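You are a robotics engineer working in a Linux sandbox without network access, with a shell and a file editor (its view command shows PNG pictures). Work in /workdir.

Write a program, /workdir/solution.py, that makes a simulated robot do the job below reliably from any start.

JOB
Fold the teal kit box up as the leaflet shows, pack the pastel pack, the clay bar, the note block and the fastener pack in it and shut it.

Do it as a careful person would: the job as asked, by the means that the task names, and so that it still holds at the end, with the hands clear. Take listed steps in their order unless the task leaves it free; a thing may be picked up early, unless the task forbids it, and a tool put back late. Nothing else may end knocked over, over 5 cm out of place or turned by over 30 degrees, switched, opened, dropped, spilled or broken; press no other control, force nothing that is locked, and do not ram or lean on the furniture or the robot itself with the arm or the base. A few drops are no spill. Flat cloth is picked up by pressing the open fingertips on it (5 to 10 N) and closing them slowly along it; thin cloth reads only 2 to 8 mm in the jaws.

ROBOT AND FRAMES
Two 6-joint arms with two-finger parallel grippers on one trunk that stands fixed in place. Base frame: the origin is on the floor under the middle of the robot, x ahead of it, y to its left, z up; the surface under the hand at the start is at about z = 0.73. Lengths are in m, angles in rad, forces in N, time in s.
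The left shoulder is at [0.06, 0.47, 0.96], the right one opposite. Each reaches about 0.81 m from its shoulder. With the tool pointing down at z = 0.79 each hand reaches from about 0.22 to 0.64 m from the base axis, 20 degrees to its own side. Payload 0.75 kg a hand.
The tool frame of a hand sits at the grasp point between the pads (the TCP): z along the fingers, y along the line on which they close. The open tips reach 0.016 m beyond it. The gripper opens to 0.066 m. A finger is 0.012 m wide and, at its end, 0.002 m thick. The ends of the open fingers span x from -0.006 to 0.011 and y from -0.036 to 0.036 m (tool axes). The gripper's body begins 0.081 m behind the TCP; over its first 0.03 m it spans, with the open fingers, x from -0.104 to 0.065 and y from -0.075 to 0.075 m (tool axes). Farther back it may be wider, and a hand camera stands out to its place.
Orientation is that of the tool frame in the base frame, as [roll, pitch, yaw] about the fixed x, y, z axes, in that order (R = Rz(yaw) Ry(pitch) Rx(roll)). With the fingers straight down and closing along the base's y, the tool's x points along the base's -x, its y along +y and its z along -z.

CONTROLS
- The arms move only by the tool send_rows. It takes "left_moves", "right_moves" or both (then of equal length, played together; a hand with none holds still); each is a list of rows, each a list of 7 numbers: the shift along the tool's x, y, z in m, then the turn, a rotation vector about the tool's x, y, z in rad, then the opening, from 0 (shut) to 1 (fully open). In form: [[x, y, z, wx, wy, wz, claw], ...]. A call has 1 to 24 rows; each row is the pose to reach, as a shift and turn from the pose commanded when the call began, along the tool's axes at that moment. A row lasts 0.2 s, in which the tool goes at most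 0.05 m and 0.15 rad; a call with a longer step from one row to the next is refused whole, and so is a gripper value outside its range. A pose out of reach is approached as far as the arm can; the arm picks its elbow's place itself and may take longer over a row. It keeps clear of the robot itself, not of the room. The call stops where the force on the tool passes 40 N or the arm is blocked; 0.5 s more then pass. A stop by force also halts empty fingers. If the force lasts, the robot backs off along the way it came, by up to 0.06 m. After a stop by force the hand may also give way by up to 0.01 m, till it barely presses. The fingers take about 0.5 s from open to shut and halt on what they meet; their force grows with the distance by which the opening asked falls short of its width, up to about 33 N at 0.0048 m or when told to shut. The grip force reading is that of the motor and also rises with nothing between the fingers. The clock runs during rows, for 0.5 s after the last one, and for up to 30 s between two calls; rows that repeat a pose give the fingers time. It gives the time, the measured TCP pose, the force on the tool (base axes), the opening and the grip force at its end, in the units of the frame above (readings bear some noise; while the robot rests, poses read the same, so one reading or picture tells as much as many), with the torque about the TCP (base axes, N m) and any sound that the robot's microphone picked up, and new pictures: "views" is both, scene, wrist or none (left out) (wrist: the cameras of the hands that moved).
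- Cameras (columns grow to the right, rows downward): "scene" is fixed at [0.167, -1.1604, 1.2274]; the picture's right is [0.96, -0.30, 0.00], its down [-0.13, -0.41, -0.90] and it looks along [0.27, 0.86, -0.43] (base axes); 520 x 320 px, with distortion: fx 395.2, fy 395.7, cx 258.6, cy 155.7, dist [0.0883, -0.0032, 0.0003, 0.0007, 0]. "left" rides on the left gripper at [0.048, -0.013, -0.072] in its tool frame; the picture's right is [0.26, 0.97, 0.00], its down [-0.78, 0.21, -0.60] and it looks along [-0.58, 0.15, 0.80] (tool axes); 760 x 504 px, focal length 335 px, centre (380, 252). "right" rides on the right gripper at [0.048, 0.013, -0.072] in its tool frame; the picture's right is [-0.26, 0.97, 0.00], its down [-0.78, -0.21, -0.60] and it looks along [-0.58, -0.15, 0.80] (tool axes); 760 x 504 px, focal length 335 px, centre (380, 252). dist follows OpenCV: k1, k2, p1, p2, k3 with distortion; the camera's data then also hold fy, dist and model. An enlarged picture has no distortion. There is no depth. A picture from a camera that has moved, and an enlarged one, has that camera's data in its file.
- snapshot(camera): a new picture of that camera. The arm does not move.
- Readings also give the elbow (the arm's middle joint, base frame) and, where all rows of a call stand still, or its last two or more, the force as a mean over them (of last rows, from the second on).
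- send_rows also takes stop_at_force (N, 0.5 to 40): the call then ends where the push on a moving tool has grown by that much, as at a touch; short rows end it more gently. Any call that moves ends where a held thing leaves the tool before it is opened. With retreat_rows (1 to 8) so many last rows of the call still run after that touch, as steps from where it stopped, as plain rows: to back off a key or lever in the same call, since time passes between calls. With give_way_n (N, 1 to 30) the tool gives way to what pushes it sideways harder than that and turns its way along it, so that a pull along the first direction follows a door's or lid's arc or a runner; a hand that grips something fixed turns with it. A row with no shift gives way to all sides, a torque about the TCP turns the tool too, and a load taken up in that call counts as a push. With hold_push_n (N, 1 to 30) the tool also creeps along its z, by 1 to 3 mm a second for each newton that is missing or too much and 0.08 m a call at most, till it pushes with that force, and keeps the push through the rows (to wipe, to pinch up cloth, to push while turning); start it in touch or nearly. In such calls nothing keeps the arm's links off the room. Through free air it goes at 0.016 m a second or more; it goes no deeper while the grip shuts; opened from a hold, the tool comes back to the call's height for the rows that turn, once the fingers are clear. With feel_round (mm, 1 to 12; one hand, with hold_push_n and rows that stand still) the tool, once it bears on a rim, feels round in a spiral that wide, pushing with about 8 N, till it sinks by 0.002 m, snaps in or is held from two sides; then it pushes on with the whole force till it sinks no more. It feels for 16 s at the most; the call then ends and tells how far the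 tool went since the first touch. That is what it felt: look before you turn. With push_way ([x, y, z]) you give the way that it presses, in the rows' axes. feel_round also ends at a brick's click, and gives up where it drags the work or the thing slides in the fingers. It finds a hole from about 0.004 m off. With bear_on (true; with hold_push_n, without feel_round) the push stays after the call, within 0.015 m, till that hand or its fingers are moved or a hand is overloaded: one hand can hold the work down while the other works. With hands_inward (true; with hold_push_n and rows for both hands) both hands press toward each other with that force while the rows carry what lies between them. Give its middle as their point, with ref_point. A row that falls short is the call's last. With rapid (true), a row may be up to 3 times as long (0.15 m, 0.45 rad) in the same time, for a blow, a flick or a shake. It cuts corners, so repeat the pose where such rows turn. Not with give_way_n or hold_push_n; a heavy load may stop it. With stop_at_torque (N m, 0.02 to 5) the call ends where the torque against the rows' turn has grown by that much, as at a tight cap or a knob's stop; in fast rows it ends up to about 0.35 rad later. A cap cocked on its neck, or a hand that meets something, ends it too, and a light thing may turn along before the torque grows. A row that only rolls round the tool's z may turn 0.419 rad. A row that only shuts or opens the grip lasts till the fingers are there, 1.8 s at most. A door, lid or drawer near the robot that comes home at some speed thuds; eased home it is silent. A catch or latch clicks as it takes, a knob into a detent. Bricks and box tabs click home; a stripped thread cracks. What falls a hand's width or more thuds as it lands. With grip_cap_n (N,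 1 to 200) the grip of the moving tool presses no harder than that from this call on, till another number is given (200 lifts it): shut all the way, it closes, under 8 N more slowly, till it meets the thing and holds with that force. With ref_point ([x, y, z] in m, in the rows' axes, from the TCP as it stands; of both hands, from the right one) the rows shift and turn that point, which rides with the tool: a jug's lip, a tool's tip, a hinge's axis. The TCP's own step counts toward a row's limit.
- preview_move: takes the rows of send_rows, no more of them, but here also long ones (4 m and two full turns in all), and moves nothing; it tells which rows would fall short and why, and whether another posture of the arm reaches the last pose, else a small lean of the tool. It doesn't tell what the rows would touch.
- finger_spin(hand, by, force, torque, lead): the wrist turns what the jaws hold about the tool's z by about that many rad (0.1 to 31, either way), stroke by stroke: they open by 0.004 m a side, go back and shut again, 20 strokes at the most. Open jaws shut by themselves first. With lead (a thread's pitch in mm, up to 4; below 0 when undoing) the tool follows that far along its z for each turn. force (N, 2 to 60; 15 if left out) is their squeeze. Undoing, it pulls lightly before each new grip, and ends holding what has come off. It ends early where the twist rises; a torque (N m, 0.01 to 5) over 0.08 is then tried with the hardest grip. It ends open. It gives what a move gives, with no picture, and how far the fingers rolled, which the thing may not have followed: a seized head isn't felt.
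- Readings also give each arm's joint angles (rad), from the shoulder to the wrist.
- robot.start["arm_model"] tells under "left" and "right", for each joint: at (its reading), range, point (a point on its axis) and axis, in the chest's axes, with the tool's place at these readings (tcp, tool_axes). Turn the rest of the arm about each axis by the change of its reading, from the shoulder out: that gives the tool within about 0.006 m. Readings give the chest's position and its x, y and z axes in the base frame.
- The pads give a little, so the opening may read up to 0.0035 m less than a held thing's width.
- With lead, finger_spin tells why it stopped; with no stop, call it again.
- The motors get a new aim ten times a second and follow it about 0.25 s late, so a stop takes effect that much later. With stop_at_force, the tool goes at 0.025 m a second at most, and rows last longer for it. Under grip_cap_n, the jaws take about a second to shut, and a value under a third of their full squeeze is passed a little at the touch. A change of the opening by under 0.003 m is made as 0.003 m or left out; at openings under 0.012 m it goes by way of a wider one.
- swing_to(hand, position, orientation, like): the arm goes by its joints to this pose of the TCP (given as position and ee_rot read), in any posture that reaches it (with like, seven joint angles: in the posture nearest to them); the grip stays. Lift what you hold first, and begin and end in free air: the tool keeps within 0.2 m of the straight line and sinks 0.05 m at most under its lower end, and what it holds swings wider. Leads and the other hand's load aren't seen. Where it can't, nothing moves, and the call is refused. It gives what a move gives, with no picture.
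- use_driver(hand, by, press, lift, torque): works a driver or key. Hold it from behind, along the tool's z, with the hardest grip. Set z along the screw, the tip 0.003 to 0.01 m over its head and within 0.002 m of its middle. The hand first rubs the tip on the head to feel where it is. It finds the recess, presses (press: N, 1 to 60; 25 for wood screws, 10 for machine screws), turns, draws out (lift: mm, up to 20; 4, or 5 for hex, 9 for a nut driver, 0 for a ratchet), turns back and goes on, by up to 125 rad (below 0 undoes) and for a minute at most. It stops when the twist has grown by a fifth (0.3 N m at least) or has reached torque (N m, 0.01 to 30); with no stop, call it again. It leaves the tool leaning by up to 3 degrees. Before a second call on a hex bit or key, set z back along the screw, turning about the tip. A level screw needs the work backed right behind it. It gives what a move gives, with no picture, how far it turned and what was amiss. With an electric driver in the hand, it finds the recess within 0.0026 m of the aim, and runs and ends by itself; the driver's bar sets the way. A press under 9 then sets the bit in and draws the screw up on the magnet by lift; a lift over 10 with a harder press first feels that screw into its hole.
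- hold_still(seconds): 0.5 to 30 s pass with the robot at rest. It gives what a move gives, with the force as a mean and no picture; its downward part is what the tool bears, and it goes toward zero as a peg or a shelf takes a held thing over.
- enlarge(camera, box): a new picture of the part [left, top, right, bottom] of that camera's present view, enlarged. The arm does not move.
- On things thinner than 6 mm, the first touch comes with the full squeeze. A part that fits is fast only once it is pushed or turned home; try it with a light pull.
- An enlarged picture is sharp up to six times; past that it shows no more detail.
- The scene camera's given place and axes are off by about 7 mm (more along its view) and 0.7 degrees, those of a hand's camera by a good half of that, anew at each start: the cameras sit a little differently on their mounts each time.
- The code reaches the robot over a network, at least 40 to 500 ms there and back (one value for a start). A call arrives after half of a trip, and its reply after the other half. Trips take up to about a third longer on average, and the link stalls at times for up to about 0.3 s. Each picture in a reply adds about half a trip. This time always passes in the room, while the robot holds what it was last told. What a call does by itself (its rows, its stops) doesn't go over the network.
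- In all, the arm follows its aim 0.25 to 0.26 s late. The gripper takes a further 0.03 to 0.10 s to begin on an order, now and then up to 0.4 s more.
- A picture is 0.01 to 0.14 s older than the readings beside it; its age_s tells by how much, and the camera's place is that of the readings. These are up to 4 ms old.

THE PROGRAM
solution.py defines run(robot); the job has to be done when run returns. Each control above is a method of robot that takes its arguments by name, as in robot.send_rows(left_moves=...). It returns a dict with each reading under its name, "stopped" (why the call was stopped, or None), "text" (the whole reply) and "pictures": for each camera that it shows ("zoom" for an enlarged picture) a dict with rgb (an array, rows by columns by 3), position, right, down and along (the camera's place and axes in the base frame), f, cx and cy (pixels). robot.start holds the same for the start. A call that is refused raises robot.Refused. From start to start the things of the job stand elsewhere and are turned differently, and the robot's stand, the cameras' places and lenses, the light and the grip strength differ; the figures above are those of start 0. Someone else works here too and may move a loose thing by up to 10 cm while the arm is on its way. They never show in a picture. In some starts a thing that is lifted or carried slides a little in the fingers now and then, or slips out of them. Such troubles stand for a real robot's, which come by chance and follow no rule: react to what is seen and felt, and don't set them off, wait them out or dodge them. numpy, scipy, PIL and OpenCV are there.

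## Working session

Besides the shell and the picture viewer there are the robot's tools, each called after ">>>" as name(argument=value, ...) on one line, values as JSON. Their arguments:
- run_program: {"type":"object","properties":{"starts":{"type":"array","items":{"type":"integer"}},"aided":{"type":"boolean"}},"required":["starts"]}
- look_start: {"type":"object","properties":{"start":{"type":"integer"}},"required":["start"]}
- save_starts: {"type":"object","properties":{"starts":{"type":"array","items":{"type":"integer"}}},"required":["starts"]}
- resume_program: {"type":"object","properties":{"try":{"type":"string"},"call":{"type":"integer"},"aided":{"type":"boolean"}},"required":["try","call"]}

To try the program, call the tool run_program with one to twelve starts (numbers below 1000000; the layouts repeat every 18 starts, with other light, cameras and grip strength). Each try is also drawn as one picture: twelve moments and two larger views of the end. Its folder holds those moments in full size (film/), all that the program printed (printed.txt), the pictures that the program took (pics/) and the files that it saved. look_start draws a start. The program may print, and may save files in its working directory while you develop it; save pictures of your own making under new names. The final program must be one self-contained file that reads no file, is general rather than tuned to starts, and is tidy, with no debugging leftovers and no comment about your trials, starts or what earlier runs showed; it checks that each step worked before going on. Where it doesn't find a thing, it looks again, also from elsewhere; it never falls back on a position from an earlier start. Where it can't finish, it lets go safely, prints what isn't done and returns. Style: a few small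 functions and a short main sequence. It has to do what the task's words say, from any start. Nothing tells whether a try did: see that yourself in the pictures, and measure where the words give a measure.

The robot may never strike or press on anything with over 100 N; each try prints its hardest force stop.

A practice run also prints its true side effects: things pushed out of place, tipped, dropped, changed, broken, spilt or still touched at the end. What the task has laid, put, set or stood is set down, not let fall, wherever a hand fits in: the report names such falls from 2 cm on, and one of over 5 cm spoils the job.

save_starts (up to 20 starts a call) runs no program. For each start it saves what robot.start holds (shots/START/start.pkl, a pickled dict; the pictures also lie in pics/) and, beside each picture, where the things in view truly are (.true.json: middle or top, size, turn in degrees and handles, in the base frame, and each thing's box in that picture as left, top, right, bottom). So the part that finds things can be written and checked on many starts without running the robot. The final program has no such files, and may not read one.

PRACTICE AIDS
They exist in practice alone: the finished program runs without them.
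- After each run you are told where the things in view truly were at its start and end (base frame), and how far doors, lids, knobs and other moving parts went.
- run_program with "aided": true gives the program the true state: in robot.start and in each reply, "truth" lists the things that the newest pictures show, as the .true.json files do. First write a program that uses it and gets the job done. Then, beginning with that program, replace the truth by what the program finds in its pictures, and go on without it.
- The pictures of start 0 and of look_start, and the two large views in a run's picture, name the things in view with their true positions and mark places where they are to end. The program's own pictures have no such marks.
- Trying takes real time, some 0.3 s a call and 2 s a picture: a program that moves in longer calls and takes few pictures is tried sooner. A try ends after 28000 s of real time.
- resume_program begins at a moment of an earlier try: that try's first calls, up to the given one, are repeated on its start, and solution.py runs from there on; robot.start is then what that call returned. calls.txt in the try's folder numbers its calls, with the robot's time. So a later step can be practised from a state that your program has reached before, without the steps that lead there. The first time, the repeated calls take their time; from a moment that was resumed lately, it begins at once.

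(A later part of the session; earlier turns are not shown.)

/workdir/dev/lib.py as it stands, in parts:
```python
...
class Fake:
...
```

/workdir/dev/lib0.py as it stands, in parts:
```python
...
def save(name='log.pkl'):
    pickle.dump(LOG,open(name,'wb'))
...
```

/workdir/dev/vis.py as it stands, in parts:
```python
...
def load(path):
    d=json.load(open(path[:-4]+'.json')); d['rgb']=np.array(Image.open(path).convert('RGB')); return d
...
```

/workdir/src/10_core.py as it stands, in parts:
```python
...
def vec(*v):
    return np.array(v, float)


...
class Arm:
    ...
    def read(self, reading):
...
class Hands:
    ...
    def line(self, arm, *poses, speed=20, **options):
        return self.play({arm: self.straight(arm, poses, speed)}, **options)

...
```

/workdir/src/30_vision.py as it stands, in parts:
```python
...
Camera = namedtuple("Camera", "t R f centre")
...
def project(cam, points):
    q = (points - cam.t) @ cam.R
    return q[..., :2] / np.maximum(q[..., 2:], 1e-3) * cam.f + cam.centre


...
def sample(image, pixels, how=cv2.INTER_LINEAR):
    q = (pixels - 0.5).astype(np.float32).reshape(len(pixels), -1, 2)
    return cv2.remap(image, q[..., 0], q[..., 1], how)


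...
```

```bash
cd /workdir && cat src/30_vision.py src/40_survey.py src/45_track.py
```

```text
# ---------------------------------------------------------------- pictures

Camera = namedtuple("Camera", "t R f centre")
MOUNTS = {s: (vec(48.3, -12.8 * s, -72.4), Rotation.from_matrix(
    [[0.256 * s, -0.7756, -0.577], [0.9667, 0.2055 * s, 0.1526 * s], [0, -0.5969, 0.8023]]).as_matrix()) for s in (1, -1)}


def project(cam, points):
    q = (points - cam.t) @ cam.R
    return q[..., :2] / np.maximum(q[..., 2:], 1e-3) * cam.f + cam.centre


def onto_level(cam, pixels, z):
    rays = np.c_[(pixels - cam.centre) / cam.f, np.ones(len(pixels))] @ cam.R.T
    return cam.t + rays * ((z - cam.t[2]) / np.minimum(rays[:, 2:], -1e-3))


def sample(image, pixels, how=cv2.INTER_LINEAR):
    q = (pixels - 0.5).astype(np.float32).reshape(len(pixels), -1, 2)
    return cv2.remap(image, q[..., 0], q[..., 1], how)


def draw(cam, shape, solids):
    """The mask that these convex solids cover."""
    mask = np.zeros(shape[:2], np.uint8)
    for corners in solids:
        depth = (corners - cam.t) @ cam.R[:, 2] - 10
        near, far = depth < 0, depth >= 0
        if far.any():
            f = (depth[far, None] / (depth[far, None] - depth[None, near]))[..., None]
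            cut = corners[far, None] * (1 - f) + corners[None, near] * f
            pixels = project(cam, np.vstack([corners[far], cut.reshape(-1, 3)]))
            cv2.fillConvexPoly(mask, cv2.convexHull(np.round((pixels - 0.5) * 8).astype(np.int32)), 1, shift=3)
    return mask


def tealness(rgb):
    cold = (rgb[..., 1] + rgb[..., 2]) / 2
    return (cold - rgb[..., 0]) / (cold + rgb[..., 0] + 8)


class View:
    """One picture of a hand's camera, with the arm's readings at that moment."""

    def __init__(self, hands, arm):
        picture = hands.robot.snapshot(camera=arm.name)["pictures"][arm.name]
        self.arm, self.q, self.width = arm, arm.q, arm.width
        self.rgb = cv2.GaussianBlur(picture["rgb"].astype(np.float32), (0, 0), 0.8)
        self.f, self.centre = picture["f"], vec(picture["cx"], picture["cy"])

    def mounted(self, mount):
        """The camera in the frame of the TCP."""
        t, R = MOUNTS[self.arm.side]
        return Camera(t + mount[:3], rotv(mount[3:] / 1000) @ R, self.f, self.centre)

    def camera(self, offset=None, mount=None):
        cam = self.mounted(self.arm.mount if mount is None else mount)
        p, R = self.arm.chain(self.q + (self.arm.offset if offset is None else offset) / 1000)[:2]
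        return cam._replace(t=p + R @ (cam.t - TIP), R=R @ cam.R)


def nudged(cam, x):
    return cam._replace(t=cam.t + x[:3], R=rotv(x[3:6] / 1000) @ cam.R)


def steepest(level, allowed, reach):
    """For profiles sampled every half pixel from -reach-5 to reach+5: where the best allowed rise is, or nan."""
    i = np.arange(10, level.shape[1] - 10)
    at = i / 2 - reach - 5
    before, rise, after = (level[:, i + d + 1] - level[:, i + d - 1] for d in (-1, 0, 1))
    score = np.where(allowed(i) & (rise >= before) & (rise >= after), rise / (level[:, i + 6] + 1), 0)
    best = (np.arange(len(level)), (score * np.exp(-0.5 * (at / reach) ** 2)).argmax(1))
    fine = 0.25 * (before - after)[best] / np.minimum((before - 2 * rise + after)[best], -1e-6)
    return np.where(score[best] > 0.05, at[best[1]] + fine, np.nan)


def profiles(image, pixels, normals, reach):
    return sample(image, pixels[:, None] + normals[:, None] * np.arange(-reach - 5, reach + 5.1, 0.5)[:, None])


def across(cam, points, directions):
    """Pixels of the points, and unit normals there to lines in these directions."""
    pixels = project(cam, points)
    d = project(cam, points + 0.1 * directions) - pixels
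    return pixels, d[:, ::-1] * (1, -1) / (np.linalg.norm(d, axis=1)[:, None] + 1e-9)


def finger_edges(width):
    """Points, directions and sides of the fingers' outline as the hand's camera sees it, in the frame of the TCP."""
    rows = []
    for s in (1, -1):
        y = width / 2 + 0.14
        rows += [(8.27 + 0.206 * d, s * (y + 2.3 + 0.425 * d), 15.6 - d, 0.206, 0.425 * s, -1, s) for d in np.linspace(2, 26, 14)]
        rows += [(x, s * y, 15.6, 1, 0, 0, s) for x in np.linspace(0, 6.8, 8)]
        rows += [(-1.5 - 0.347 * d, s * (y + 0.094 * d), 15.6 - d, -0.347, 0.094 * s, -1, s) for d in np.linspace(2, 50, 18)]
    rows = np.array(rows)
    return rows[:, :3], rows[:, 3:6], rows[:, 6]


def match_fingers(views, mount, reach):
    """Finds the open fingers' outline in the mean of the views; gives the residuals as a function of the mount."""
    view, bright = views[0], np.mean([v.rgb.max(2) for v in views], 0)
    points, directions, side = finger_edges(view.width)
    cam = view.mounted(mount)
    pixels, normals = across(cam, points, directions)
    inside = project(cam, np.c_[side * 0 + 4, side * (view.width / 2 + 2), side * 0])
    normals *= np.sign(np.sum((pixels - inside) * normals, 1))[:, None]
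    level = profiles(bright, pixels, normals, reach)
    shift = steepest(level, lambda i: level[:, i + 5] > 1.5 * level[:, i - 5] + 8, reach)
    ok = np.isfinite(shift)
    target = np.sum(pixels * normals, 1)[ok] + shift[ok]
    return lambda m: np.sum(project(view.mounted(m), points[ok]) * normals[ok], 1) - target


def outline(cam, shape, box):
    """The box's outer edge in a picture: panel numbers, points on the blank and outward normals in the picture."""
    panel, flat = RIM[:, 0].astype(int), np.c_[RIM[:, 1:3], np.zeros(len(RIM))]
    middle = box.place(panel, flat)
    pixels, normals = across(cam, middle, box.place(panel, flat + np.c_[RIM[:, 3:], flat[:, 2]]) - middle)
    upper = np.sign(np.sum((project(cam, box.place(panel, flat + (0, 0, 1))) - pixels) * normals, 1))
    mask, found = draw(cam, shape, box.solids()), []
    for s in (1, -1):
        points = np.c_[flat[:, :2], s * upper * CARD / 2]
        pixels = project(cam, box.place(panel, points))
        covered = sample(mask, pixels[:, None] + s * normals[:, None] * vec(-2, 2, 4, 6)[:, None], cv2.INTER_NEAREST)
        ok = ((covered == (1, 0, 0, 0)).all(1) & ((middle - cam.t) @ cam.R[:, 2] > 25)
              & (pixels > 8).all(1) & (pixels < vec(shape[1], shape[0]) - 8).all(1))
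        found.append((panel[ok], points[ok], s * normals[ok]))
    return [np.concatenate(part) for part in zip(*found)]


def match_box(view, cam, box, reach):
    """Finds the edge between teal card and lighter ground; gives the residuals as a function of camera and box."""
    panel, points, normals = outline(cam, view.rgb.shape, box)
    if not len(panel):
        return lambda c, b: np.zeros(0)
    pixels = project(cam, box.place(panel, points))
    colours = profiles(view.rgb, pixels, normals, reach)
    red, teal = colours[..., 0], tealness(colours)
    shift = steepest(red, lambda i: ((np.maximum(teal[:, i - 6], teal[:, i - 10]) > 0.17) & (teal[:, i + 6] < 0.12)
                                     & (red[:, i + 4] > 1.6 * red[:, i - 4]) & (red[:, i + 6] > 45)), reach)
    ok = np.isfinite(shift)
    target = np.sum(pixels * normals, 1)[ok] + shift[ok]
    return lambda c, b: np.sum(project(c, b.place(panel[ok], points[ok])) * normals[ok], 1) - target


def register(view, box):
    """Matches one view of the flat blank, with the camera's pose free; None if it does not fit."""
    start, x = view.camera(), np.zeros(6)
    for reach in (40, 30, 20, 12, 6, 3):
        match = match_box(view, nudged(start, x), box, reach)
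        x, _, r = gauss_newton(lambda y: match(nudged(start, y), box), x, vec(12, 12, 8, 50, 50, 50), 0, reach / 4, 4)
    return match if (np.abs(r) < 1).sum() > max(50, 0.6 * len(r)) else None


def calibrate(hands, views, box):
    """Fits joint offsets, camera mounts and the blank's place to the views; gives the blank."""
    arms = (hands.left, hands.right)
    fingers = {}
    for arm in arms:
        own = [v for v in views if v.arm is arm]
        for reach in (25, 14, 8, 4, 3):
            fingers[arm] = match_fingers(own, arm.mount, reach)
            arm.mount = gauss_newton(fingers[arm], arm.mount, vec(3, 3, 3, 5, 5, 5), 0, reach / 4)[0]
    matches = [(v, m) for v in views if (m := register(v, box))]
    if min(sum(v.arm is arm for v, _ in matches) for arm in arms) < 3:
        raise Failed("the blank is not seen well enough")

    def residual(x):
        part = {arm: x[4 + 12 * i:16 + 12 * i] for i, arm in enumerate(arms)}
        return np.concatenate([m(v.camera(*np.split(part[v.arm], 2)), Box(*x[:4])) for v, m in matches]
                              + [3 * fingers[arm](part[arm][6:]) for arm in arms])

    mean = np.r_[box.x, box.y, box.yaw, box.z, np.zeros(24)]
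    sigma = np.r_[20, 20, 5, 3, np.tile([15, 10, 10, 40, 40, 40, 3, 3, 3, 5, 5, 5], 2)]
    x = mean + np.r_[np.zeros(10), hands.left.mount, np.zeros(6), hands.right.mount]
    for scale in (20, 4, 1.5):
        x, _, r = gauss_newton(residual, x, sigma, mean, scale, 2)
    hands.left.offset, hands.left.mount, hands.right.offset, hands.right.mount = np.split(x[4:], 4)
    DEBUG("calibrated", len(matches), len(views), np.median(np.abs(r)), x.round(1))
    return Box(*x[:4])


# ---------------------------------------------------------------- finding the blank

def axes(toward, lean, camera):
    """Tool axes: the wrist leans by `lean` to the heading `toward`, the camera's side faces the heading `camera`."""
    return Rz(toward) @ Ry(lean) @ Rz(camera - toward - 180) @ DOWN


def looking_at(point, R, distance):
    """The pose with these axes from which the camera sees the point past the open fingers."""
    return Pose(point - R @ (unit((-0.3, 0, 0.95)) * distance + vec(48, 0, -72) - TIP), R, OPEN)


def park(hands, arm):
    hands.swing(arm, Pose(vec(290, 370 * arm.side, 1040), axes(0, 0, 180), OPEN))


def survey(hands, box):
    """Takes views of the blank from many postures of both arms, and calibrates on them."""
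    views = []
    looks = {hands.right: ((0, 15, 180, 290), (-90, 20, 120, 250), (-90, 25, -110, 230), (180, 10, -150, 200),
                           (90, 15, 170, 220), (-150, 30, 150, 230), (0, 25, -140, 260)),
             hands.left: ((90, 25, 180, 290), (60, 35, 110, 250), (110, 35, -150, 230), (130, 35, 150, 210),
                          (90, 45, 90, 230), (45, 35, 170, 250), (100, 30, 60, 280))}
    for arm, other in ((hands.right, hands.left), (hands.left, hands.right)):
        park(hands, other)
        for toward, lean, camera, distance in looks[arm]:
            for toward_arm in range(0, 200, 20):
                target = box.origin + box.R @ vec(30, 0, 0) + vec(0, toward_arm * arm.side, 0)
                pose = looking_at(target, axes(toward, lean, camera), distance)
                q = arm.solve(pose.p, pose.R)
                if q is not None and q[2] > 0.55:
                    hands.swing(arm, pose)
                    hands.stay(arm)
                    views.append(View(hands, arm))
                    break
    return calibrate(hands, views, box)


# ---------------------------------------------------------------- following the box

def card_map(view):
    """At a quarter of the size: +1 on teal card, -1 on light ground, 0 where something dark hides both."""
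    rgb = cv2.resize(view.rgb, None, fx=0.25, fy=0.25, interpolation=cv2.INTER_AREA)
    teal = tealness(rgb)
    card = (teal > 0.2) & (np.abs(rgb[..., 1] - rgb[..., 2]) < 0.25 * rgb.max(2))
    return card.astype(float) - (~card & (rgb.max(2) > 70))


def overlap(maps, box):
    solids = box.solids()
    return sum(np.sum(draw(cam, card.shape, solids) * card) for cam, card in maps)


def search(views, box, loose):
    """Coarse place of the box and angles of the loose creases (name: range), by the area that it covers."""
    maps = [(c._replace(f=c.f / 4, centre=c.centre / 4), card_map(v)) for v in views for c in [v.camera()]]
    for step in (32, 16, 8, 4, 2):
        while True:
            moved = [Box(box.x + x, box.y + y, box.yaw + turned / 2, box.z, box.folds)
                     for x, y, turned in step * np.vstack([np.zeros(3), np.eye(3), -np.eye(3)])]
            best = int(np.argmax([overlap(maps, b) for b in moved]))
            box = moved[best]
            if best == 0:
                break
        for name, (low, high) in loose.items() if step in (8, 2) else ():
            now = box.folds.get(name, 0)
            box = max((box.folded({name: a}) for a in [now, *np.arange(low, high + 1, 6)]),
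                      key=lambda b: overlap(maps, b) - 0.15 * abs(b.folds[name] - now))
    return box


def fit(views, box, loose):
    """Fits the box's place and its creases to the views' edges; gives the box and how sure each angle is."""
    box = search(views, box, loose)
    names = [name for name in PANELS if name in loose or box.folds.get(name, 0)]
    cams = [v.camera() for v in views]

    def unpack(x):
        return (Box(x[0], x[1], x[2], box.z, dict(zip(names, x[3:]))),
                [nudged(cam, y) for cam, y in zip(cams, x[3 + len(names):].reshape(-1, 6))])

    x = mean = np.r_[box.x, box.y, box.yaw, [box.folds.get(name, 0) for name in names], np.zeros(6 * len(views))]
    sigma = np.r_[10, 10, 5, [12 if name in loose else 3 for name in names], np.tile([0.5] * 3 + [2] * 3, len(views))]
    for reach in (12, 6, 3):
        guess, seen_from = unpack(x)
        matches = [match_box(v, cam, guess, reach) for v, cam in zip(views, seen_from)]

        def residual(y):
            b, c = unpack(y)
            return np.concatenate([match(cam, b) for match, cam in zip(matches, c)])

        x, covariance, r = gauss_newton(residual, x, sigma, mean, reach / 4, 2)
    found = unpack(x)[0]
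    found.doubt = dict(zip(names, np.sqrt(np.diag(covariance))[3:]))
    found.support = int((np.abs(r) < 1).sum())
    DEBUG_FIT(views, box, loose, found, r)
    return found


def view_from(hands, arm, point, heading, slant=35, distance=300):
    """A view of the point from this heading, `slant` off the vertical."""
    for lean in (slant - 26, slant - 34, slant - 42):
        R = axes(heading, lean, heading)
        pose = Pose(point + Rz(heading) @ Ry(slant) @ vec(0, 0, distance) - R @ (MOUNTS[arm.side][0] - TIP), R, OPEN)
        q = arm.solve(pose.p, pose.R)
        if q is not None and q[2] > 0.45:
            break
    hands.swing(arm, pose)
    hands.stay(arm)
    return View(hands, arm)


def observe(hands, box, loose={}, centre=(0, 0, 0), headings=(-130, 155)):
    """Looks at the box with the right hand and gives it as it stands now."""
    point = box.origin + box.R @ vec(*centre)
    return fit([view_from(hands, hands.right, point, heading) for heading in headings], box, loose)
```

```bash
cd /workdir && cat dev/debug.py dev/clear.py dev/c3.py dev/lib.py dev/mont.py; ls runs | tail; ls runs/042_start7 | head -30
```

```text
# ---- development only
import pickle, base64, time, re, zlib
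np.set_printoptions(precision=1,suppress=True,linewidth=200)
def DEBUG(*a): print(*[round(float(x),2) if isinstance(x,(float,np.floating)) else x for x in a])
class Spy:
    def __init__(s,robot,n=0):
        s._r=robot; s.start=robot.start; s.Refused=robot.Refused; s.n=n; s.truth={}; s.last=robot.start; s._note(robot.start)
    def _note(s,r):
        for t in r.get('truth') or []: s.truth[t['name'].replace('teal kit box ','')]=dict(t,n=s.n)
        for l in r['text'].split('\n'):
            if not re.match(r'(clock|left_|right_|chest|left joints|right joints|stops so far|every row|taken)',l) and l.strip() and 'times; it has' not in l: print('   !',s.n,l[:95])
    def __getattr__(s,k):
        def f(**kw):
            r=getattr(s._r,k)(**kw); s.n+=1; s._note(r)
            if 'clock' in r: s.last=r
            return r
        return f
def short(n): return ''.join(w[0] for w in n.split()).upper() if n not in('lid','lid flap','front wall','back wall','wall top','inner wall') else n.split()[-1] if n in('lid flap','wall top') else n.split()[0]
SEEN={}
def rep(H,box,tag,cam=None):
    S=H.robot
    if cam: S.snapshot(camera=cam)
    t=S.truth.get('teal kit box'); o=f"[{S.n}] {tag}: "
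    o+=' '.join(f"{short(k)}={v['now']:.0f}"+('?' if v['n']<S.n else '') for k,v in sorted(S.truth.items()) if 'now' in v and abs(v["now"]-SEEN.get(k,0))>1.5)
    SEEN.update({k:v["now"] for k,v in S.truth.items() if "now" in v and abs(v["now"]-SEEN.get(k,0))>1.5})
    if t: o+=' box(%.0f %.0f %.0f y%.0f t%.0f)'%(*(np.array(t['centre'])*1000-box.origin),t['yaw']+90-box.yaw,t['tilt'])
    for a in (H.left,H.right):
        p=a.tip(a.q)[0]; e=box.R.T@(p-a.tip(a.goal)[0]); p=box.local(p)
        if p[2]<110: o+=' |%s %.0f %.0f %.0f e %.0f %.0f %.0f F %.0f %.0f %.0f w%.1f g%.0f'%(a.name[0],*p,*e,*(box.R.T@a.force),a.width,getattr(a,'grip',0))
    print(o)
def checkpoint(name,H,**st):
    r=H.robot; H.robot=None; H.heard=''
    open(f'ck_{name}.pkl','wb').write(pickle.dumps((r.n,H.left.__dict__,H.right.__dict__,{k:(v.__dict__ if isinstance(v,Box) else v) for k,v in st.items()}))); H.robot=r
    print('checkpoint',name,'at call',r.n)
def restore(robot):
    n,l,r,st=pickle.loads(base64.b64decode(CK)); H=Hands(Spy(robot,n)); H.left.__dict__.update(l); H.right.__dict__.update(r); FITS[0]=0
    for a in (H.left,H.right): a.push=a.push+np.zeros(3)
    b=Box(0,0,0); b.__dict__.update(st['box']); st['box']=b
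    return H,st
def true_box(S):
    t=S.truth['teal kit box']; return Box(t['centre'][0]*1000,t['centre'][1]*1000,t['yaw']+90)
def shot(H,box,arm,name):
    v=View(H,arm); im=np.ascontiguousarray(v.rgb.astype(np.uint8)); cam=v.camera()
    for c in box.solids():
        if ((c-cam.t)@cam.R[:,2]).min()>5: cv2.polylines(im,[np.round((project(cam,c[len(c)//2:])-.5)*8).astype(np.int32)],True,(255,60,60),1,cv2.LINE_AA,shift=3)
    cv2.imwrite(name+'.png',im[...,::-1]); return v
def zoom(H,box,p=(0,0,20),half=110):
    c=H.robot.start['pictures'].get('scene') if H.robot.start.get('pictures') and 'scene' in H.robot.start['pictures'] else None
    if c is None:
        if not hasattr(H,'_sc'): H._sc=H.robot.snapshot(camera='scene')['pictures']['scene']
        c=H._sc
    q=((box.origin+box.R@vec(*p))/1000-c['position'])@np.array([c['right'],c['down'],c['along']]).T
    x,y=q[:2]/q[2]*c['f']+(c['cx'],c['cy']); w=half/1000/q[2]*c['f']
    H.robot.enlarge(camera='scene',box=[int(max(0,x-w*1.6)),int(max(0,y-w)),int(min(520,x+w*1.6)),int(min(320,y+w))])
FITS=[0]
def overlay(v,box):
    im=np.ascontiguousarray(v.rgb.astype(np.uint8)); cam=v.camera()
    for c in box.solids():
        if ((c-cam.t)@cam.R[:,2]).min()>5: cv2.polylines(im,[np.round((project(cam,(c[len(c)//2:]+c[:len(c)//2])/2)-.5)*8).astype(np.int32)],True,(255,60,60),1,cv2.LINE_AA,shift=3)
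    return im
def pname(k): return k if isinstance(k,str) else short(('left ' if k[1]>0 else 'right ')+k[0].replace('wing','lid wing'))
def DEBUG_FIT(views,box,loose,found,r):
    FITS[0]+=1; n=FITS[0]
    print(f'  fit{n}: {found.x:.1f} {found.y:.1f} {found.yaw:.1f}',' '.join(f'{pname(k)}={a:.0f}~{found.doubt[k]:.0f}' for k,a in found.folds.items() if k in loose or abs(a)>2),f'n={found.support}/{len(r)}')
    if globals().get('OFFLINE'): return
    cv2.imwrite(f'fit{n:02d}.jpg',np.hstack([overlay(v,found) for v in views])[...,::-1])
    pickle.dump(([(cv2.imencode('.png',v.rgb.round().astype(np.uint8))[1],tuple(v.camera())) for v in views],box.__dict__,loose),open(f'fit{n:02d}.pkl','wb'))
LOG=[]
def DEBUG_LOG(H,r):
    for a in (H.left,H.right): LOG.append((a.name,a.q,a.refine(a.sent[0]+a.sent[1]@TIP,a.sent[1],a.q),a.goal,a.force,vec(*r[a.name+'_ft_torque'])))
    pickle.dump(LOG,open('log.pkl','wb'))
exec(open('/workdir/dev/lib.py').read())
from scipy.spatial import ConvexHull
import itertools
def _bx(x,y,z): return np.array(list(itertools.product(x,y,z)),float)
def hand_solids(pose):
    pr=lambda P,w: np.array([(x,y,-d) for x,d in P for y in (-w,w)],float)
    S={'rail':_bx((-20,15),(-76,76),(-113,-90)),'cam':pr(((18,100),(18,105),(52,108),(62,96),(50,86)),22),
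       'mount':pr(((-42,135),(-42,150),(-80,155),(-108,140),(-103,113),(-95,112)),32),'wrist':_bx((-42,20),(-35,35),(-230,-113))}
    for s in (1,-1):
        S['f+' if s>0 else 'f-']=np.array([(x,s*(pose.gap/2+y),-d) for d,xs,ys in ((0,(-4.9,4.9),(0,2.3)),(58,(-28,22),(4.5,27)),(90,(-22,15),(4.5,30))) for x in xs for y in ys])
    return {k:v@pose.R.T+pose.p for k,v in S.items()}
def cloud(c,step=2.5):
    h=ConvexHull(c); out=[]
    for i,j in {tuple(sorted(e)) for t in h.simplices for e in itertools.combinations(t,2)}:
        n=int(np.linalg.norm(c[i]-c[j])/step)+2; out.append(c[i]+np.linspace(0,1,n)[:,None]*(c[j]-c[i]))
    return np.vstack(out),np.unique(h.equations.round(6),axis=0)
def dist(a,b):
    return min((a[0]@b[1][:,:3].T+b[1][:,3]).max(1).min(),(b[0]@a[1][:,:3].T+a[1][:,3]).max(1).min())
def gaps(pose,box=None,other=None,limit=8):
    A={k:cloud(v) for k,v in hand_solids(pose).items()}; B={}
    if box: B.update({pname(k):cloud(v) for k,v in zip(PANELS,box.solids())})
    if other: B.update({'o.'+k:cloud(v) for k,v in hand_solids(other).items()})
    B['platform']=cloud(_bx((-100,180),(-600,600),(600,833)),10)
    r={(a,b):dist(A[a],B[b]) for a in A for b in B}
    r.update({(a,'table'):A[a][0][:,2].min()-730 for a in A})
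    return ' '.join(f'{a}/{b}={d:.0f}' for (a,b),d in sorted(r.items(),key=lambda t:t[1]) if d<(limit+12 if b[:2] in('o.','pl') else limit))
def render(items,name='m.png',centre=(380,-150,790),scale=1.1):
    """items: list of (box,[poses]); three orthographic views each"""
    rows=[]
    for box,poses in items:
        sol=[(v,(150,150,0)) for v in box.solids()]+[(v,c) for p,c in zip(poses,((60,60,220),(220,90,60),(60,160,60))) for v in hand_solids(p).values()]
        ims=[]
        for ax,up in (((0,-1,0),(1,0,0)),((1,0,0),(0,0,1)),((0,-1,0),(0,0,1))):
            im=np.full((380,500,3),255,np.uint8); M=np.array([ax,-vec(*up)]).T; dep=np.cross(ax,up)
            for v,c in sorted(sol,key=lambda s:(s[0]@dep).mean()):
                h=cv2.convexHull(np.round((v-centre)@M*scale+(250,190 if up[0] else 270)).astype(np.int32)); o=im.copy(); cv2.fillConvexPoly(o,h,c); im=cv2.addWeighted(o,.35,im,.65,0); cv2.polylines(im,[h],True,c,1,cv2.LINE_AA)
            ims.append(im)
        rows.append(np.hstack(ims))
    cv2.imwrite(name,np.vstack(rows))
_EQ={}
def local_eq(gap):
    if gap not in _EQ: _EQ[gap]={k:np.unique(ConvexHull(v).equations.round(6),axis=0) for k,v in hand_solids(Pose(np.zeros(3),np.eye(3),gap)).items()}
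    return _EQ[gap]
def clearance(pose,pts):
    q=(pts-pose.p)@pose.R
    return {k:(q@e[:,:3].T+e[:,3]).max(1).min() for k,e in local_eq(pose.gap).items()}
def box_pts(boxes,skip=('floor',),step=5):
    P=np.vstack([cloud(v,step)[0] for b in boxes for k,v in zip(PANELS,b.solids()) if k not in skip]); P=P[P[:,2]>737]
    return np.unique((P/2).round(),axis=0)*2
def hand_pts(poses): return np.unique((np.vstack([cloud(v,8)[0] for p in poses for v in hand_solids(p).values()])/4).round(),axis=0)*4
exec(open('/workdir/dev/clear.py').read())
box=Box(379,-124.5,0,730,{('side',1):88,('side',-1):88,('front ear',1):90,('front ear',-1):90,'front':90,'top':75,'inner':105})
r=box.pose((-62,-42,10),box.R.T@on_inner_wall(box,(90,96,56),43,0,-3,30).R,10)
H=Hands(Fake(7))
for v in (10,25):
  for toward,lean,cam in ((100,30,10),(100,30,100),(100,30,190),(90,25,90),(90,25,0),(90,25,180),(90,35,90)):
    h=box.pose((-61,v,48),axes(toward,lean,cam),1.5); print(v,toward,lean,cam,H.left.solve(h.p,h.R) is not None,gaps(h,None,r))
for u in (22,40):
  print(u,gaps(pressing(box,u,12,100,32,10),box.folded({'front':92,'top':62,'inner':12}),limit=20))
import glob
for _f in sorted(glob.glob('/workdir/src/*.py'))+['/workdir/dev/debug.py']: exec(compile(open(_f).read(),_f,'exec'))
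class Fake:
    def __init__(s,start): s.start=pickle.load(open(f'/workdir/shots/{start}/start.pkl','rb'))
def layout(s):
    import json
    t={}
    for c in ('scene','left','right'): t.update({x['name']:x for x in json.load(open(f'/workdir/shots/{s}/pics/000_{c}.true.json'))['things']})
    b=t['teal kit box']; return Box(b['centre'][0]*1000,b['centre'][1]*1000,b['yaw']+90),t
import sys,glob
from PIL import Image,ImageDraw
def mont(fs,cols,out='/workdir/m.png',scale=1.0):
    ims=[Image.open(f).convert('RGB') for f in fs]
    w=int(max(i.width for i in ims)*scale);h=int(max(i.height for i in ims)*scale)
    W=Image.new('RGB',(w*cols,h*((len(ims)+cols-1)//cols)))
    for k,(i,f) in enumerate(zip(ims,fs)):
        i=i.resize((int(i.width*scale),int(i.height*scale)),Image.LANCZOS)
        ImageDraw.Draw(i).text((3,3),f.split('/')[-1][:-4],fill=(255,255,0))
        W.paste(i,((k%cols)*w,(k//cols)*h))
    W.save(out)
if __name__=='__main__':
    cols=int(sys.argv[1]); sc=float(sys.argv[2])
    mont(sys.argv[3:],cols,scale=sc)
033_start7
034_start7
035_start7
036_start7
037_start7
038_start7
039_start7
040_start7
041_start7
042_start7
calls.txt
ck_creased.pkl
ck_ears.pkl
ck_hooked.pkl
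ck_rolled.pkl
ck_side.pkl
ck_squeezed.pkl
film
film.png
fit01.jpg
fit01.pkl
fit02.jpg
fit02.pkl
fit03.jpg
fit03.pkl
fit04.jpg
fit04.pkl
fit05.jpg
fit05.pkl
fit06.jpg
fit06.pkl
fit07.jpg
fit07.pkl
log.pkl
pics
printed.txt
solution.py
```

View /workdir/runs/042_start7/film.png

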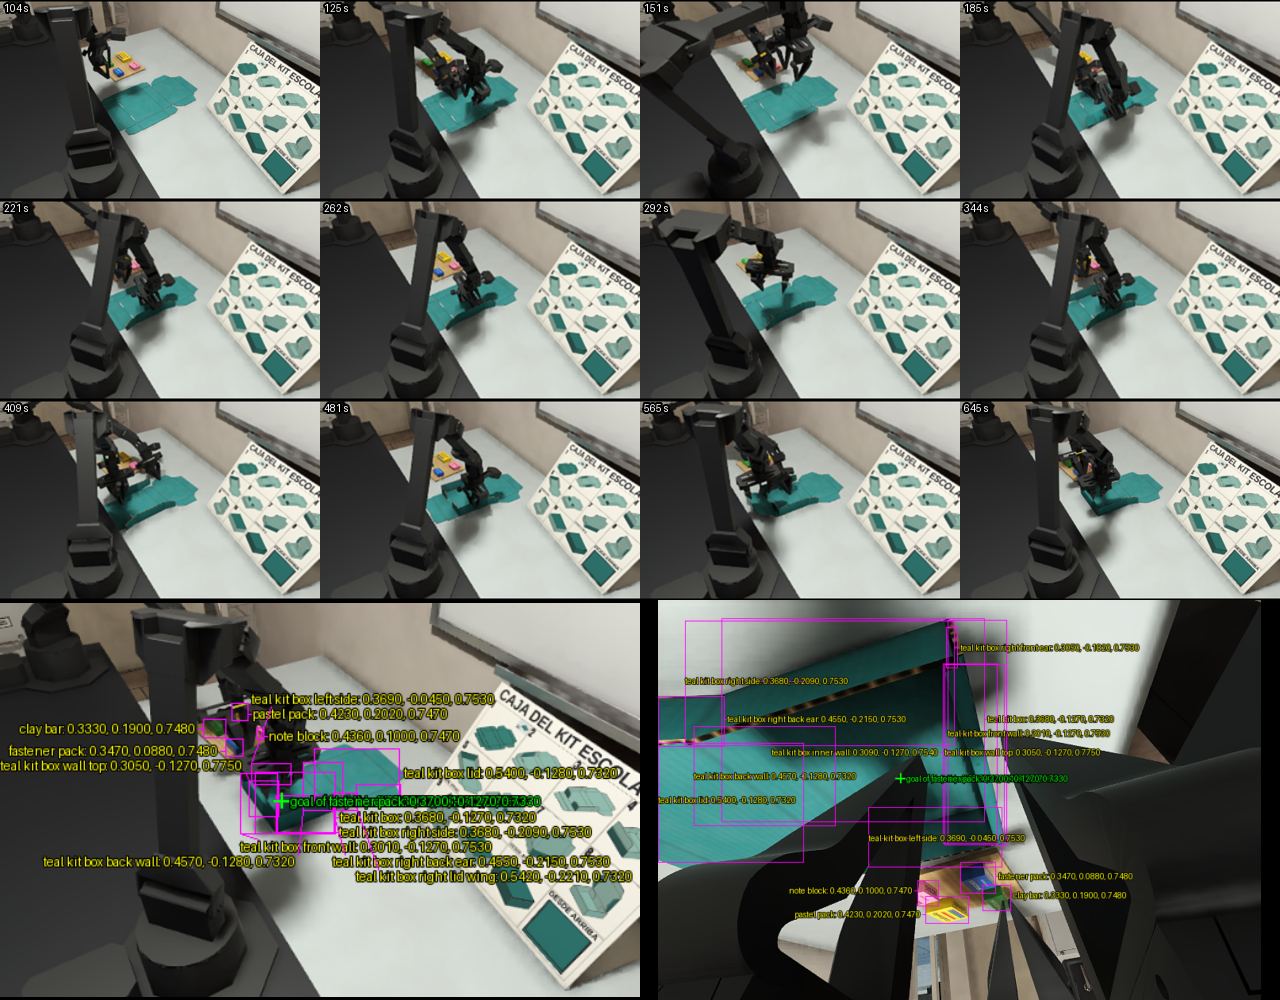

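```bash
cd /workdir && tail -30 runs/042_start7/printed.txt; ls pics | head -30; ls runs/042_start7/film; python3 -c "
import json
t=json.load(open('shots/7/pics/000_scene.true.json'))
for x in t['things']: print(x)
print([k for k in t if k!='things'])
"
```

```text
[136] seen: LS=15 box(-5 -2 -0 y0 t0)
  fit5: 343.6 -149.8 5.9 LS=90~1 LFE=-10~1 LBE=-12~2 RS=89~1 RFE=-13~1 RBE=-12~2 n=236/331
[160] seen: LBE=-12 LFE=-12 LS=87 box(-5 -1 -0 y0 t0)
checkpoint side at call 161
  fit6: 344.2 -150.2 5.8 LS=89~1 LFE=88~3 LBE=-12~2 RS=89~1 RFE=88~3 RBE=-12~2 n=265/327
[196] seen: LFE=89 RFE=88 box(-6 -2 1 y0 t0)
checkpoint ears at call 204
  fit7: 376.6 -125.1 -0.2 front=28~1 LS=88~1 LFE=88~3 LBE=-12~1 RS=89~1 RFE=88~3 RBE=-12~1 n=311/362
[226] seen: front=29 box(-7 -2 1 y0 t0)
checkpoint creased at call 227
checkpoint hooked at call 239
[244] (70, 3, 3): front=70 inner=2 top=3 box(-1 -3 -0 y2 t0) |l 41 13 3 e 3 1 -1 F -3 9 29 w1.0 g0 |r -101 -41 79 e 3 0 2 F -1 1 -4 w19.8 g0
[246] (89, 10, 10): front=90 inner=5 top=6 box(0 -3 -0 y3 t0) |l 43 14 3 e 5 2 -1 F -2 9 28 w1.0 g0 |r -77 -40 77 e 3 -0 0 F -6 -3 3 w50.2 g0
[248] (89, 30, 13): inner=13 RFE=90 top=20 box(0 -3 -0 y3 t0) |l 43 14 3 e 5 2 -1 F -1 8 28 w1.0 g0 |r -70 -40 68 e 1 -0 -0 F -5 -3 7 w60.2 g0
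[250] (88, 50, 13): top=42 box(0 -3 -0 y3 t0) |l 43 14 3 e 5 2 -1 F -1 8 30 w1.0 g0 |r -62 -39 57 e 1 0 -1 F -3 -2 6 w60.5 g0
[252] (87, 67, 13): RFE=92 top=64 box(0 -3 -0 y3 t0) |l 43 14 3 e 5 2 -1 F -1 7 30 w1.0 g0 |r -58 -39 46 e 0 0 -1 F -1 -2 7 w60.8 g1
[254] (87, 84, 13): LS=89 RS=89 top=92 box(0 -3 -0 y3 t0) |l 43 13 3 e 5 1 -1 F -1 7 29 w1.0 g0 |r -57 -39 33 e -1 0 -3 F -1 -2 6 w60.5 g0
[256] (88, 96, 17): inner=26 top=98 box(0 -3 -0 y3 t0) |l 43 13 3 e 5 1 -1 F -1 7 28 w1.0 g0 |r -59 -40 24 e -2 -0 -1 F 1 -0 8 w60.8 g1
[262] squeezed: inner=110 RFE=90 top=70 box(-1 -4 -0 y2 t0) |l 42 13 3 e 4 1 -1 F -1 6 28 w0.6 g0 |r -55 -46 7 e 7 -4 -0 F 7 3 -7 w8.3 g32
checkpoint squeezed at call 262
[272] press:  box(-6 -2 1 y1 t0) |l -61 27 50 e -2 2 -1 F 0 4 16 w2.9 g1 |r -62 -42 8 e 0 -0 1 F 3 2 -6 w8.3 g32
[274] cap12:  box(-7 -3 1 y1 t0) |l -62 27 50 e -3 2 -1 F 1 -1 16 w2.9 g2 |r -63 -43 7 e -1 -1 0 F 3 2 -6 w8.6 g14
[276] cap7: inner=104 top=76 box(-7 -3 1 y0 t0) |l -62 27 49 e -3 2 -2 F 1 -0 15 w2.6 g2 |r -63 -43 7 e -1 -1 0 F 2 2 -5 w9.0 g8
   ! 277 heard: click, click
[279] press18: inner=101 top=80 box(-8 -4 1 y0 t0) |l -62 27 49 e -3 2 -2 F -2 5 22 w2.6 g1 |r -64 -43 7 e -2 -1 0 F 2 2 -6 w9.0 g8
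[282] press26:  box(-8 -4 -0 y0 t0) |l -62 27 49 e -3 2 -2 F -2 3 31 w2.6 g1 |r -64 -43 7 e -2 -1 0 F 2 1 -6 w9.0 g7
[284] open: inner=95 top=84 box(-8 -4 1 y0 t0) |l -62 27 48 e -3 2 -3 F -2 3 30 w2.6 g1 |r -64 -43 7 e -2 -1 0 F 1 -1 -2 w30.1 g0
[286] off:  box(-9 -2 1 y0 t0) |l -60 40 105 e -1 -2 -0 F 5 -8 -4 w2.6 g0 |r -64 -43 7 e -2 -1 0 F 1 -0 -2 w30.1 g0
[289] free:  box(-9 -2 1 y0 t0) |l -60 41 106 e -1 -1 0 F 4 -9 -3 w2.6 g0 |r -60 -65 82 e -2 -1 -2 F 2 1 -4 w30.1 g0
checkpoint rolled at call 289
00_104s.png
01_125s.png
02_151s.png
03_185s.png
04_221s.png
05_262s.png
06_292s.png
07_344s.png
08_409s.png
09_481s.png
10_565s.png
11_645s.png
{'name': 'teal kit box', 'centre': [0.335, -0.153, 0.731], 'size': [0.163, 0.133, 0.003], 'yaw': -84.0, 'tilt': 0, 'foot_top_z': [0.73, 0.733], 'box': [188, 143, 267, 199]}
{'name': 'pastel pack', 'centre': [0.423, 0.202, 0.747], 'size': [0.078, 0.046, 0.017], 'yaw': -82.0, 'tilt': 0, 'foot_top_z': [0.739, 0.756], 'box': [187, 81, 213, 101]}
{'name': 'teal kit box inside', 'top': [0.337, -0.152, 0.733], 'size': [0.136, 0.096], 'yaw': -84.0}
{'name': 'clay bar', 'centre': [0.333, 0.19, 0.748], 'size': [0.07, 0.03, 0.018], 'yaw': -82.0, 'tilt': 0, 'foot_top_z': [0.739, 0.757], 'box': [165, 91, 185, 109]}
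{'name': 'note block', 'centre': [0.436, 0.1, 0.747], 'size': [0.046, 0.038, 0.017], 'yaw': -82.0, 'tilt': 0, 'foot_top_z': [0.739, 0.756], 'box': [208, 97, 228, 113]}
{'name': 'fastener pack', 'centre': [0.347, 0.088, 0.748], 'size': [0.05, 0.032, 0.018], 'yaw': -82.0, 'tilt': 0, 'foot_top_z': [0.739, 0.757], 'box': [183, 107, 202, 124]}
{'name': 'school goods board', 'centre': [0.384, 0.151, 0.734], 'size': [0.19, 0.17, 0.009], 'yaw': -82.0, 'tilt': 0, 'foot_top_z': [0.73, 0.739], 'box': [155, 82, 236, 131]}
{'name': 'teal kit box left front ear', 'centre': [0.235, -0.06, 0.731], 'handles': [[0.215, -0.071, 0.731]], 'moves': 'turns', 'axis': [-0.1, 0.99, 0.0], 'pivot': [0.262, -0.056, 0.731], 'now': -0.0, 'shut_open': [90.0, 0.0], 'box': [164, 153, 188, 170]}
{'name': 'teal kit box left side', 'centre': [0.325, -0.05, 0.731], 'moves': 'turns', 'axis': [0.99, 0.1, 0.0], 'pivot': [0.327, -0.072, 0.731], 'now': 0.0, 'shut_open': [90.0, 0.0], 'box': [181, 135, 230, 161]}
{'name': 'teal kit box front wall', 'centre': [0.248, -0.162, 0.731], 'moves': 'turns', 'axis': [-0.1, 0.99, 0.0], 'pivot': [0.269, -0.16, 0.731], 'now': -0.0, 'shut_open': [90.0, 0.0], 'box': [172, 161, 221, 207]}
{'name': 'teal kit box wall top', 'centre': [0.223, -0.164, 0.731], 'moves': 'turns', 'axis': [-0.1, 0.99, 0.0], 'pivot': [0.226, -0.164, 0.731], 'now': -0.0, 'shut_open': [90.0, 0.0], 'box': [170, 169, 204, 208]}
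{'name': 'teal kit box inner wall', 'centre': [0.198, -0.167, 0.731], 'handles': [[0.185, -0.168, 0.731]], 'moves': 'turns', 'axis': [-0.1, 0.99, 0.0], 'pivot': [0.22, -0.165, 0.731], 'now': -0.0, 'shut_open': [90.0, 0.0], 'box': [169, 170, 202, 211]}
{'name': 'teal kit box left back ear', 'centre': [0.412, -0.041, 0.731], 'handles': [[0.431, -0.048, 0.731]], 'moves': 'turns', 'axis': [0.1, -0.99, 0.0], 'pivot': [0.387, -0.043, 0.731], 'now': 0.0, 'shut_open': [90.0, 0.0], 'box': [223, 131, 245, 143]}
{'name': 'teal kit box left lid wing', 'centre': [0.499, -0.042, 0.731], 'handles': [[0.507, -0.03, 0.731]], 'moves': 'turns', 'axis': [0.99, 0.1, 0.0], 'pivot': [0.498, -0.058, 0.731], 'now': 0.0, 'shut_open': [90.0, 0.0], 'box': [245, 120, 278, 137]}
{'name': 'teal kit box back wall', 'centre': [0.423, -0.143, 0.731], 'moves': 'turns', 'axis': [0.1, -0.99, 0.0], 'pivot': [0.402, -0.146, 0.731], 'now': -0.0, 'shut_open': [90.0, 0.0], 'box': [231, 137, 280, 176]}
{'name': 'teal kit box right front ear', 'centre': [0.256, -0.265, 0.731], 'handles': [[0.235, -0.262, 0.731]], 'moves': 'turns', 'axis': [-0.1, 0.99, 0.0], 'pivot': [0.283, -0.262, 0.731], 'now': -0.0, 'shut_open': [90.0, 0.0], 'box': [203, 198, 232, 217]}
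['time_s']
```

```bash
cd /workdir && cat > dev/easel.py <<'E'
exec(open('/workdir/dev/lib.py').read())
from PIL import Image
ims=[]
for s in range(18):
    p=Fake(s).start['pictures']['scene']; im=p['rgb'].copy()
    K=np.array([[p['f'],0,p['cx']],[0,p.get('fy',p['f']),p['cy']],[0,0,1]]); d=np.array(p.get('dist',[0]*5),float)
    im=cv2.undistort(im,K,d)
    cam=Camera(1000*vec(*p['position']),np.array([p['right'],p['down'],p['along']]).T,p['f'],vec(p['cx'],p['cy']))
    X,Y=np.meshgrid(np.linspace(900,150,250),np.linspace(300,-750,350),indexing='ij')
    top=sample(im,project(cam,np.dstack([X,Y,X*0+730]))).copy()
    for x in range(200,900,100): cv2.line(top,(0,int((900-x)/3)),(350,int((900-x)/3)),(255,0,0) if x==400 else (120,120,255),1)
    for y in range(-700,300,100): cv2.line(top,(int((300-y)/3),0),(int((300-y)/3),250),(255,0,0) if y==-300 else (120,120,255),1)
    cv2.putText(top,str(s),(3,15),0,.55,(255,255,0),2); ims.append(top[:,40:320])
Image.fromarray(np.vstack([np.hstack(ims[i:i+6]) for i in (0,6,12)])).save('m.png')
E
python3 dev/easel.py
```

```text
(no output)
```

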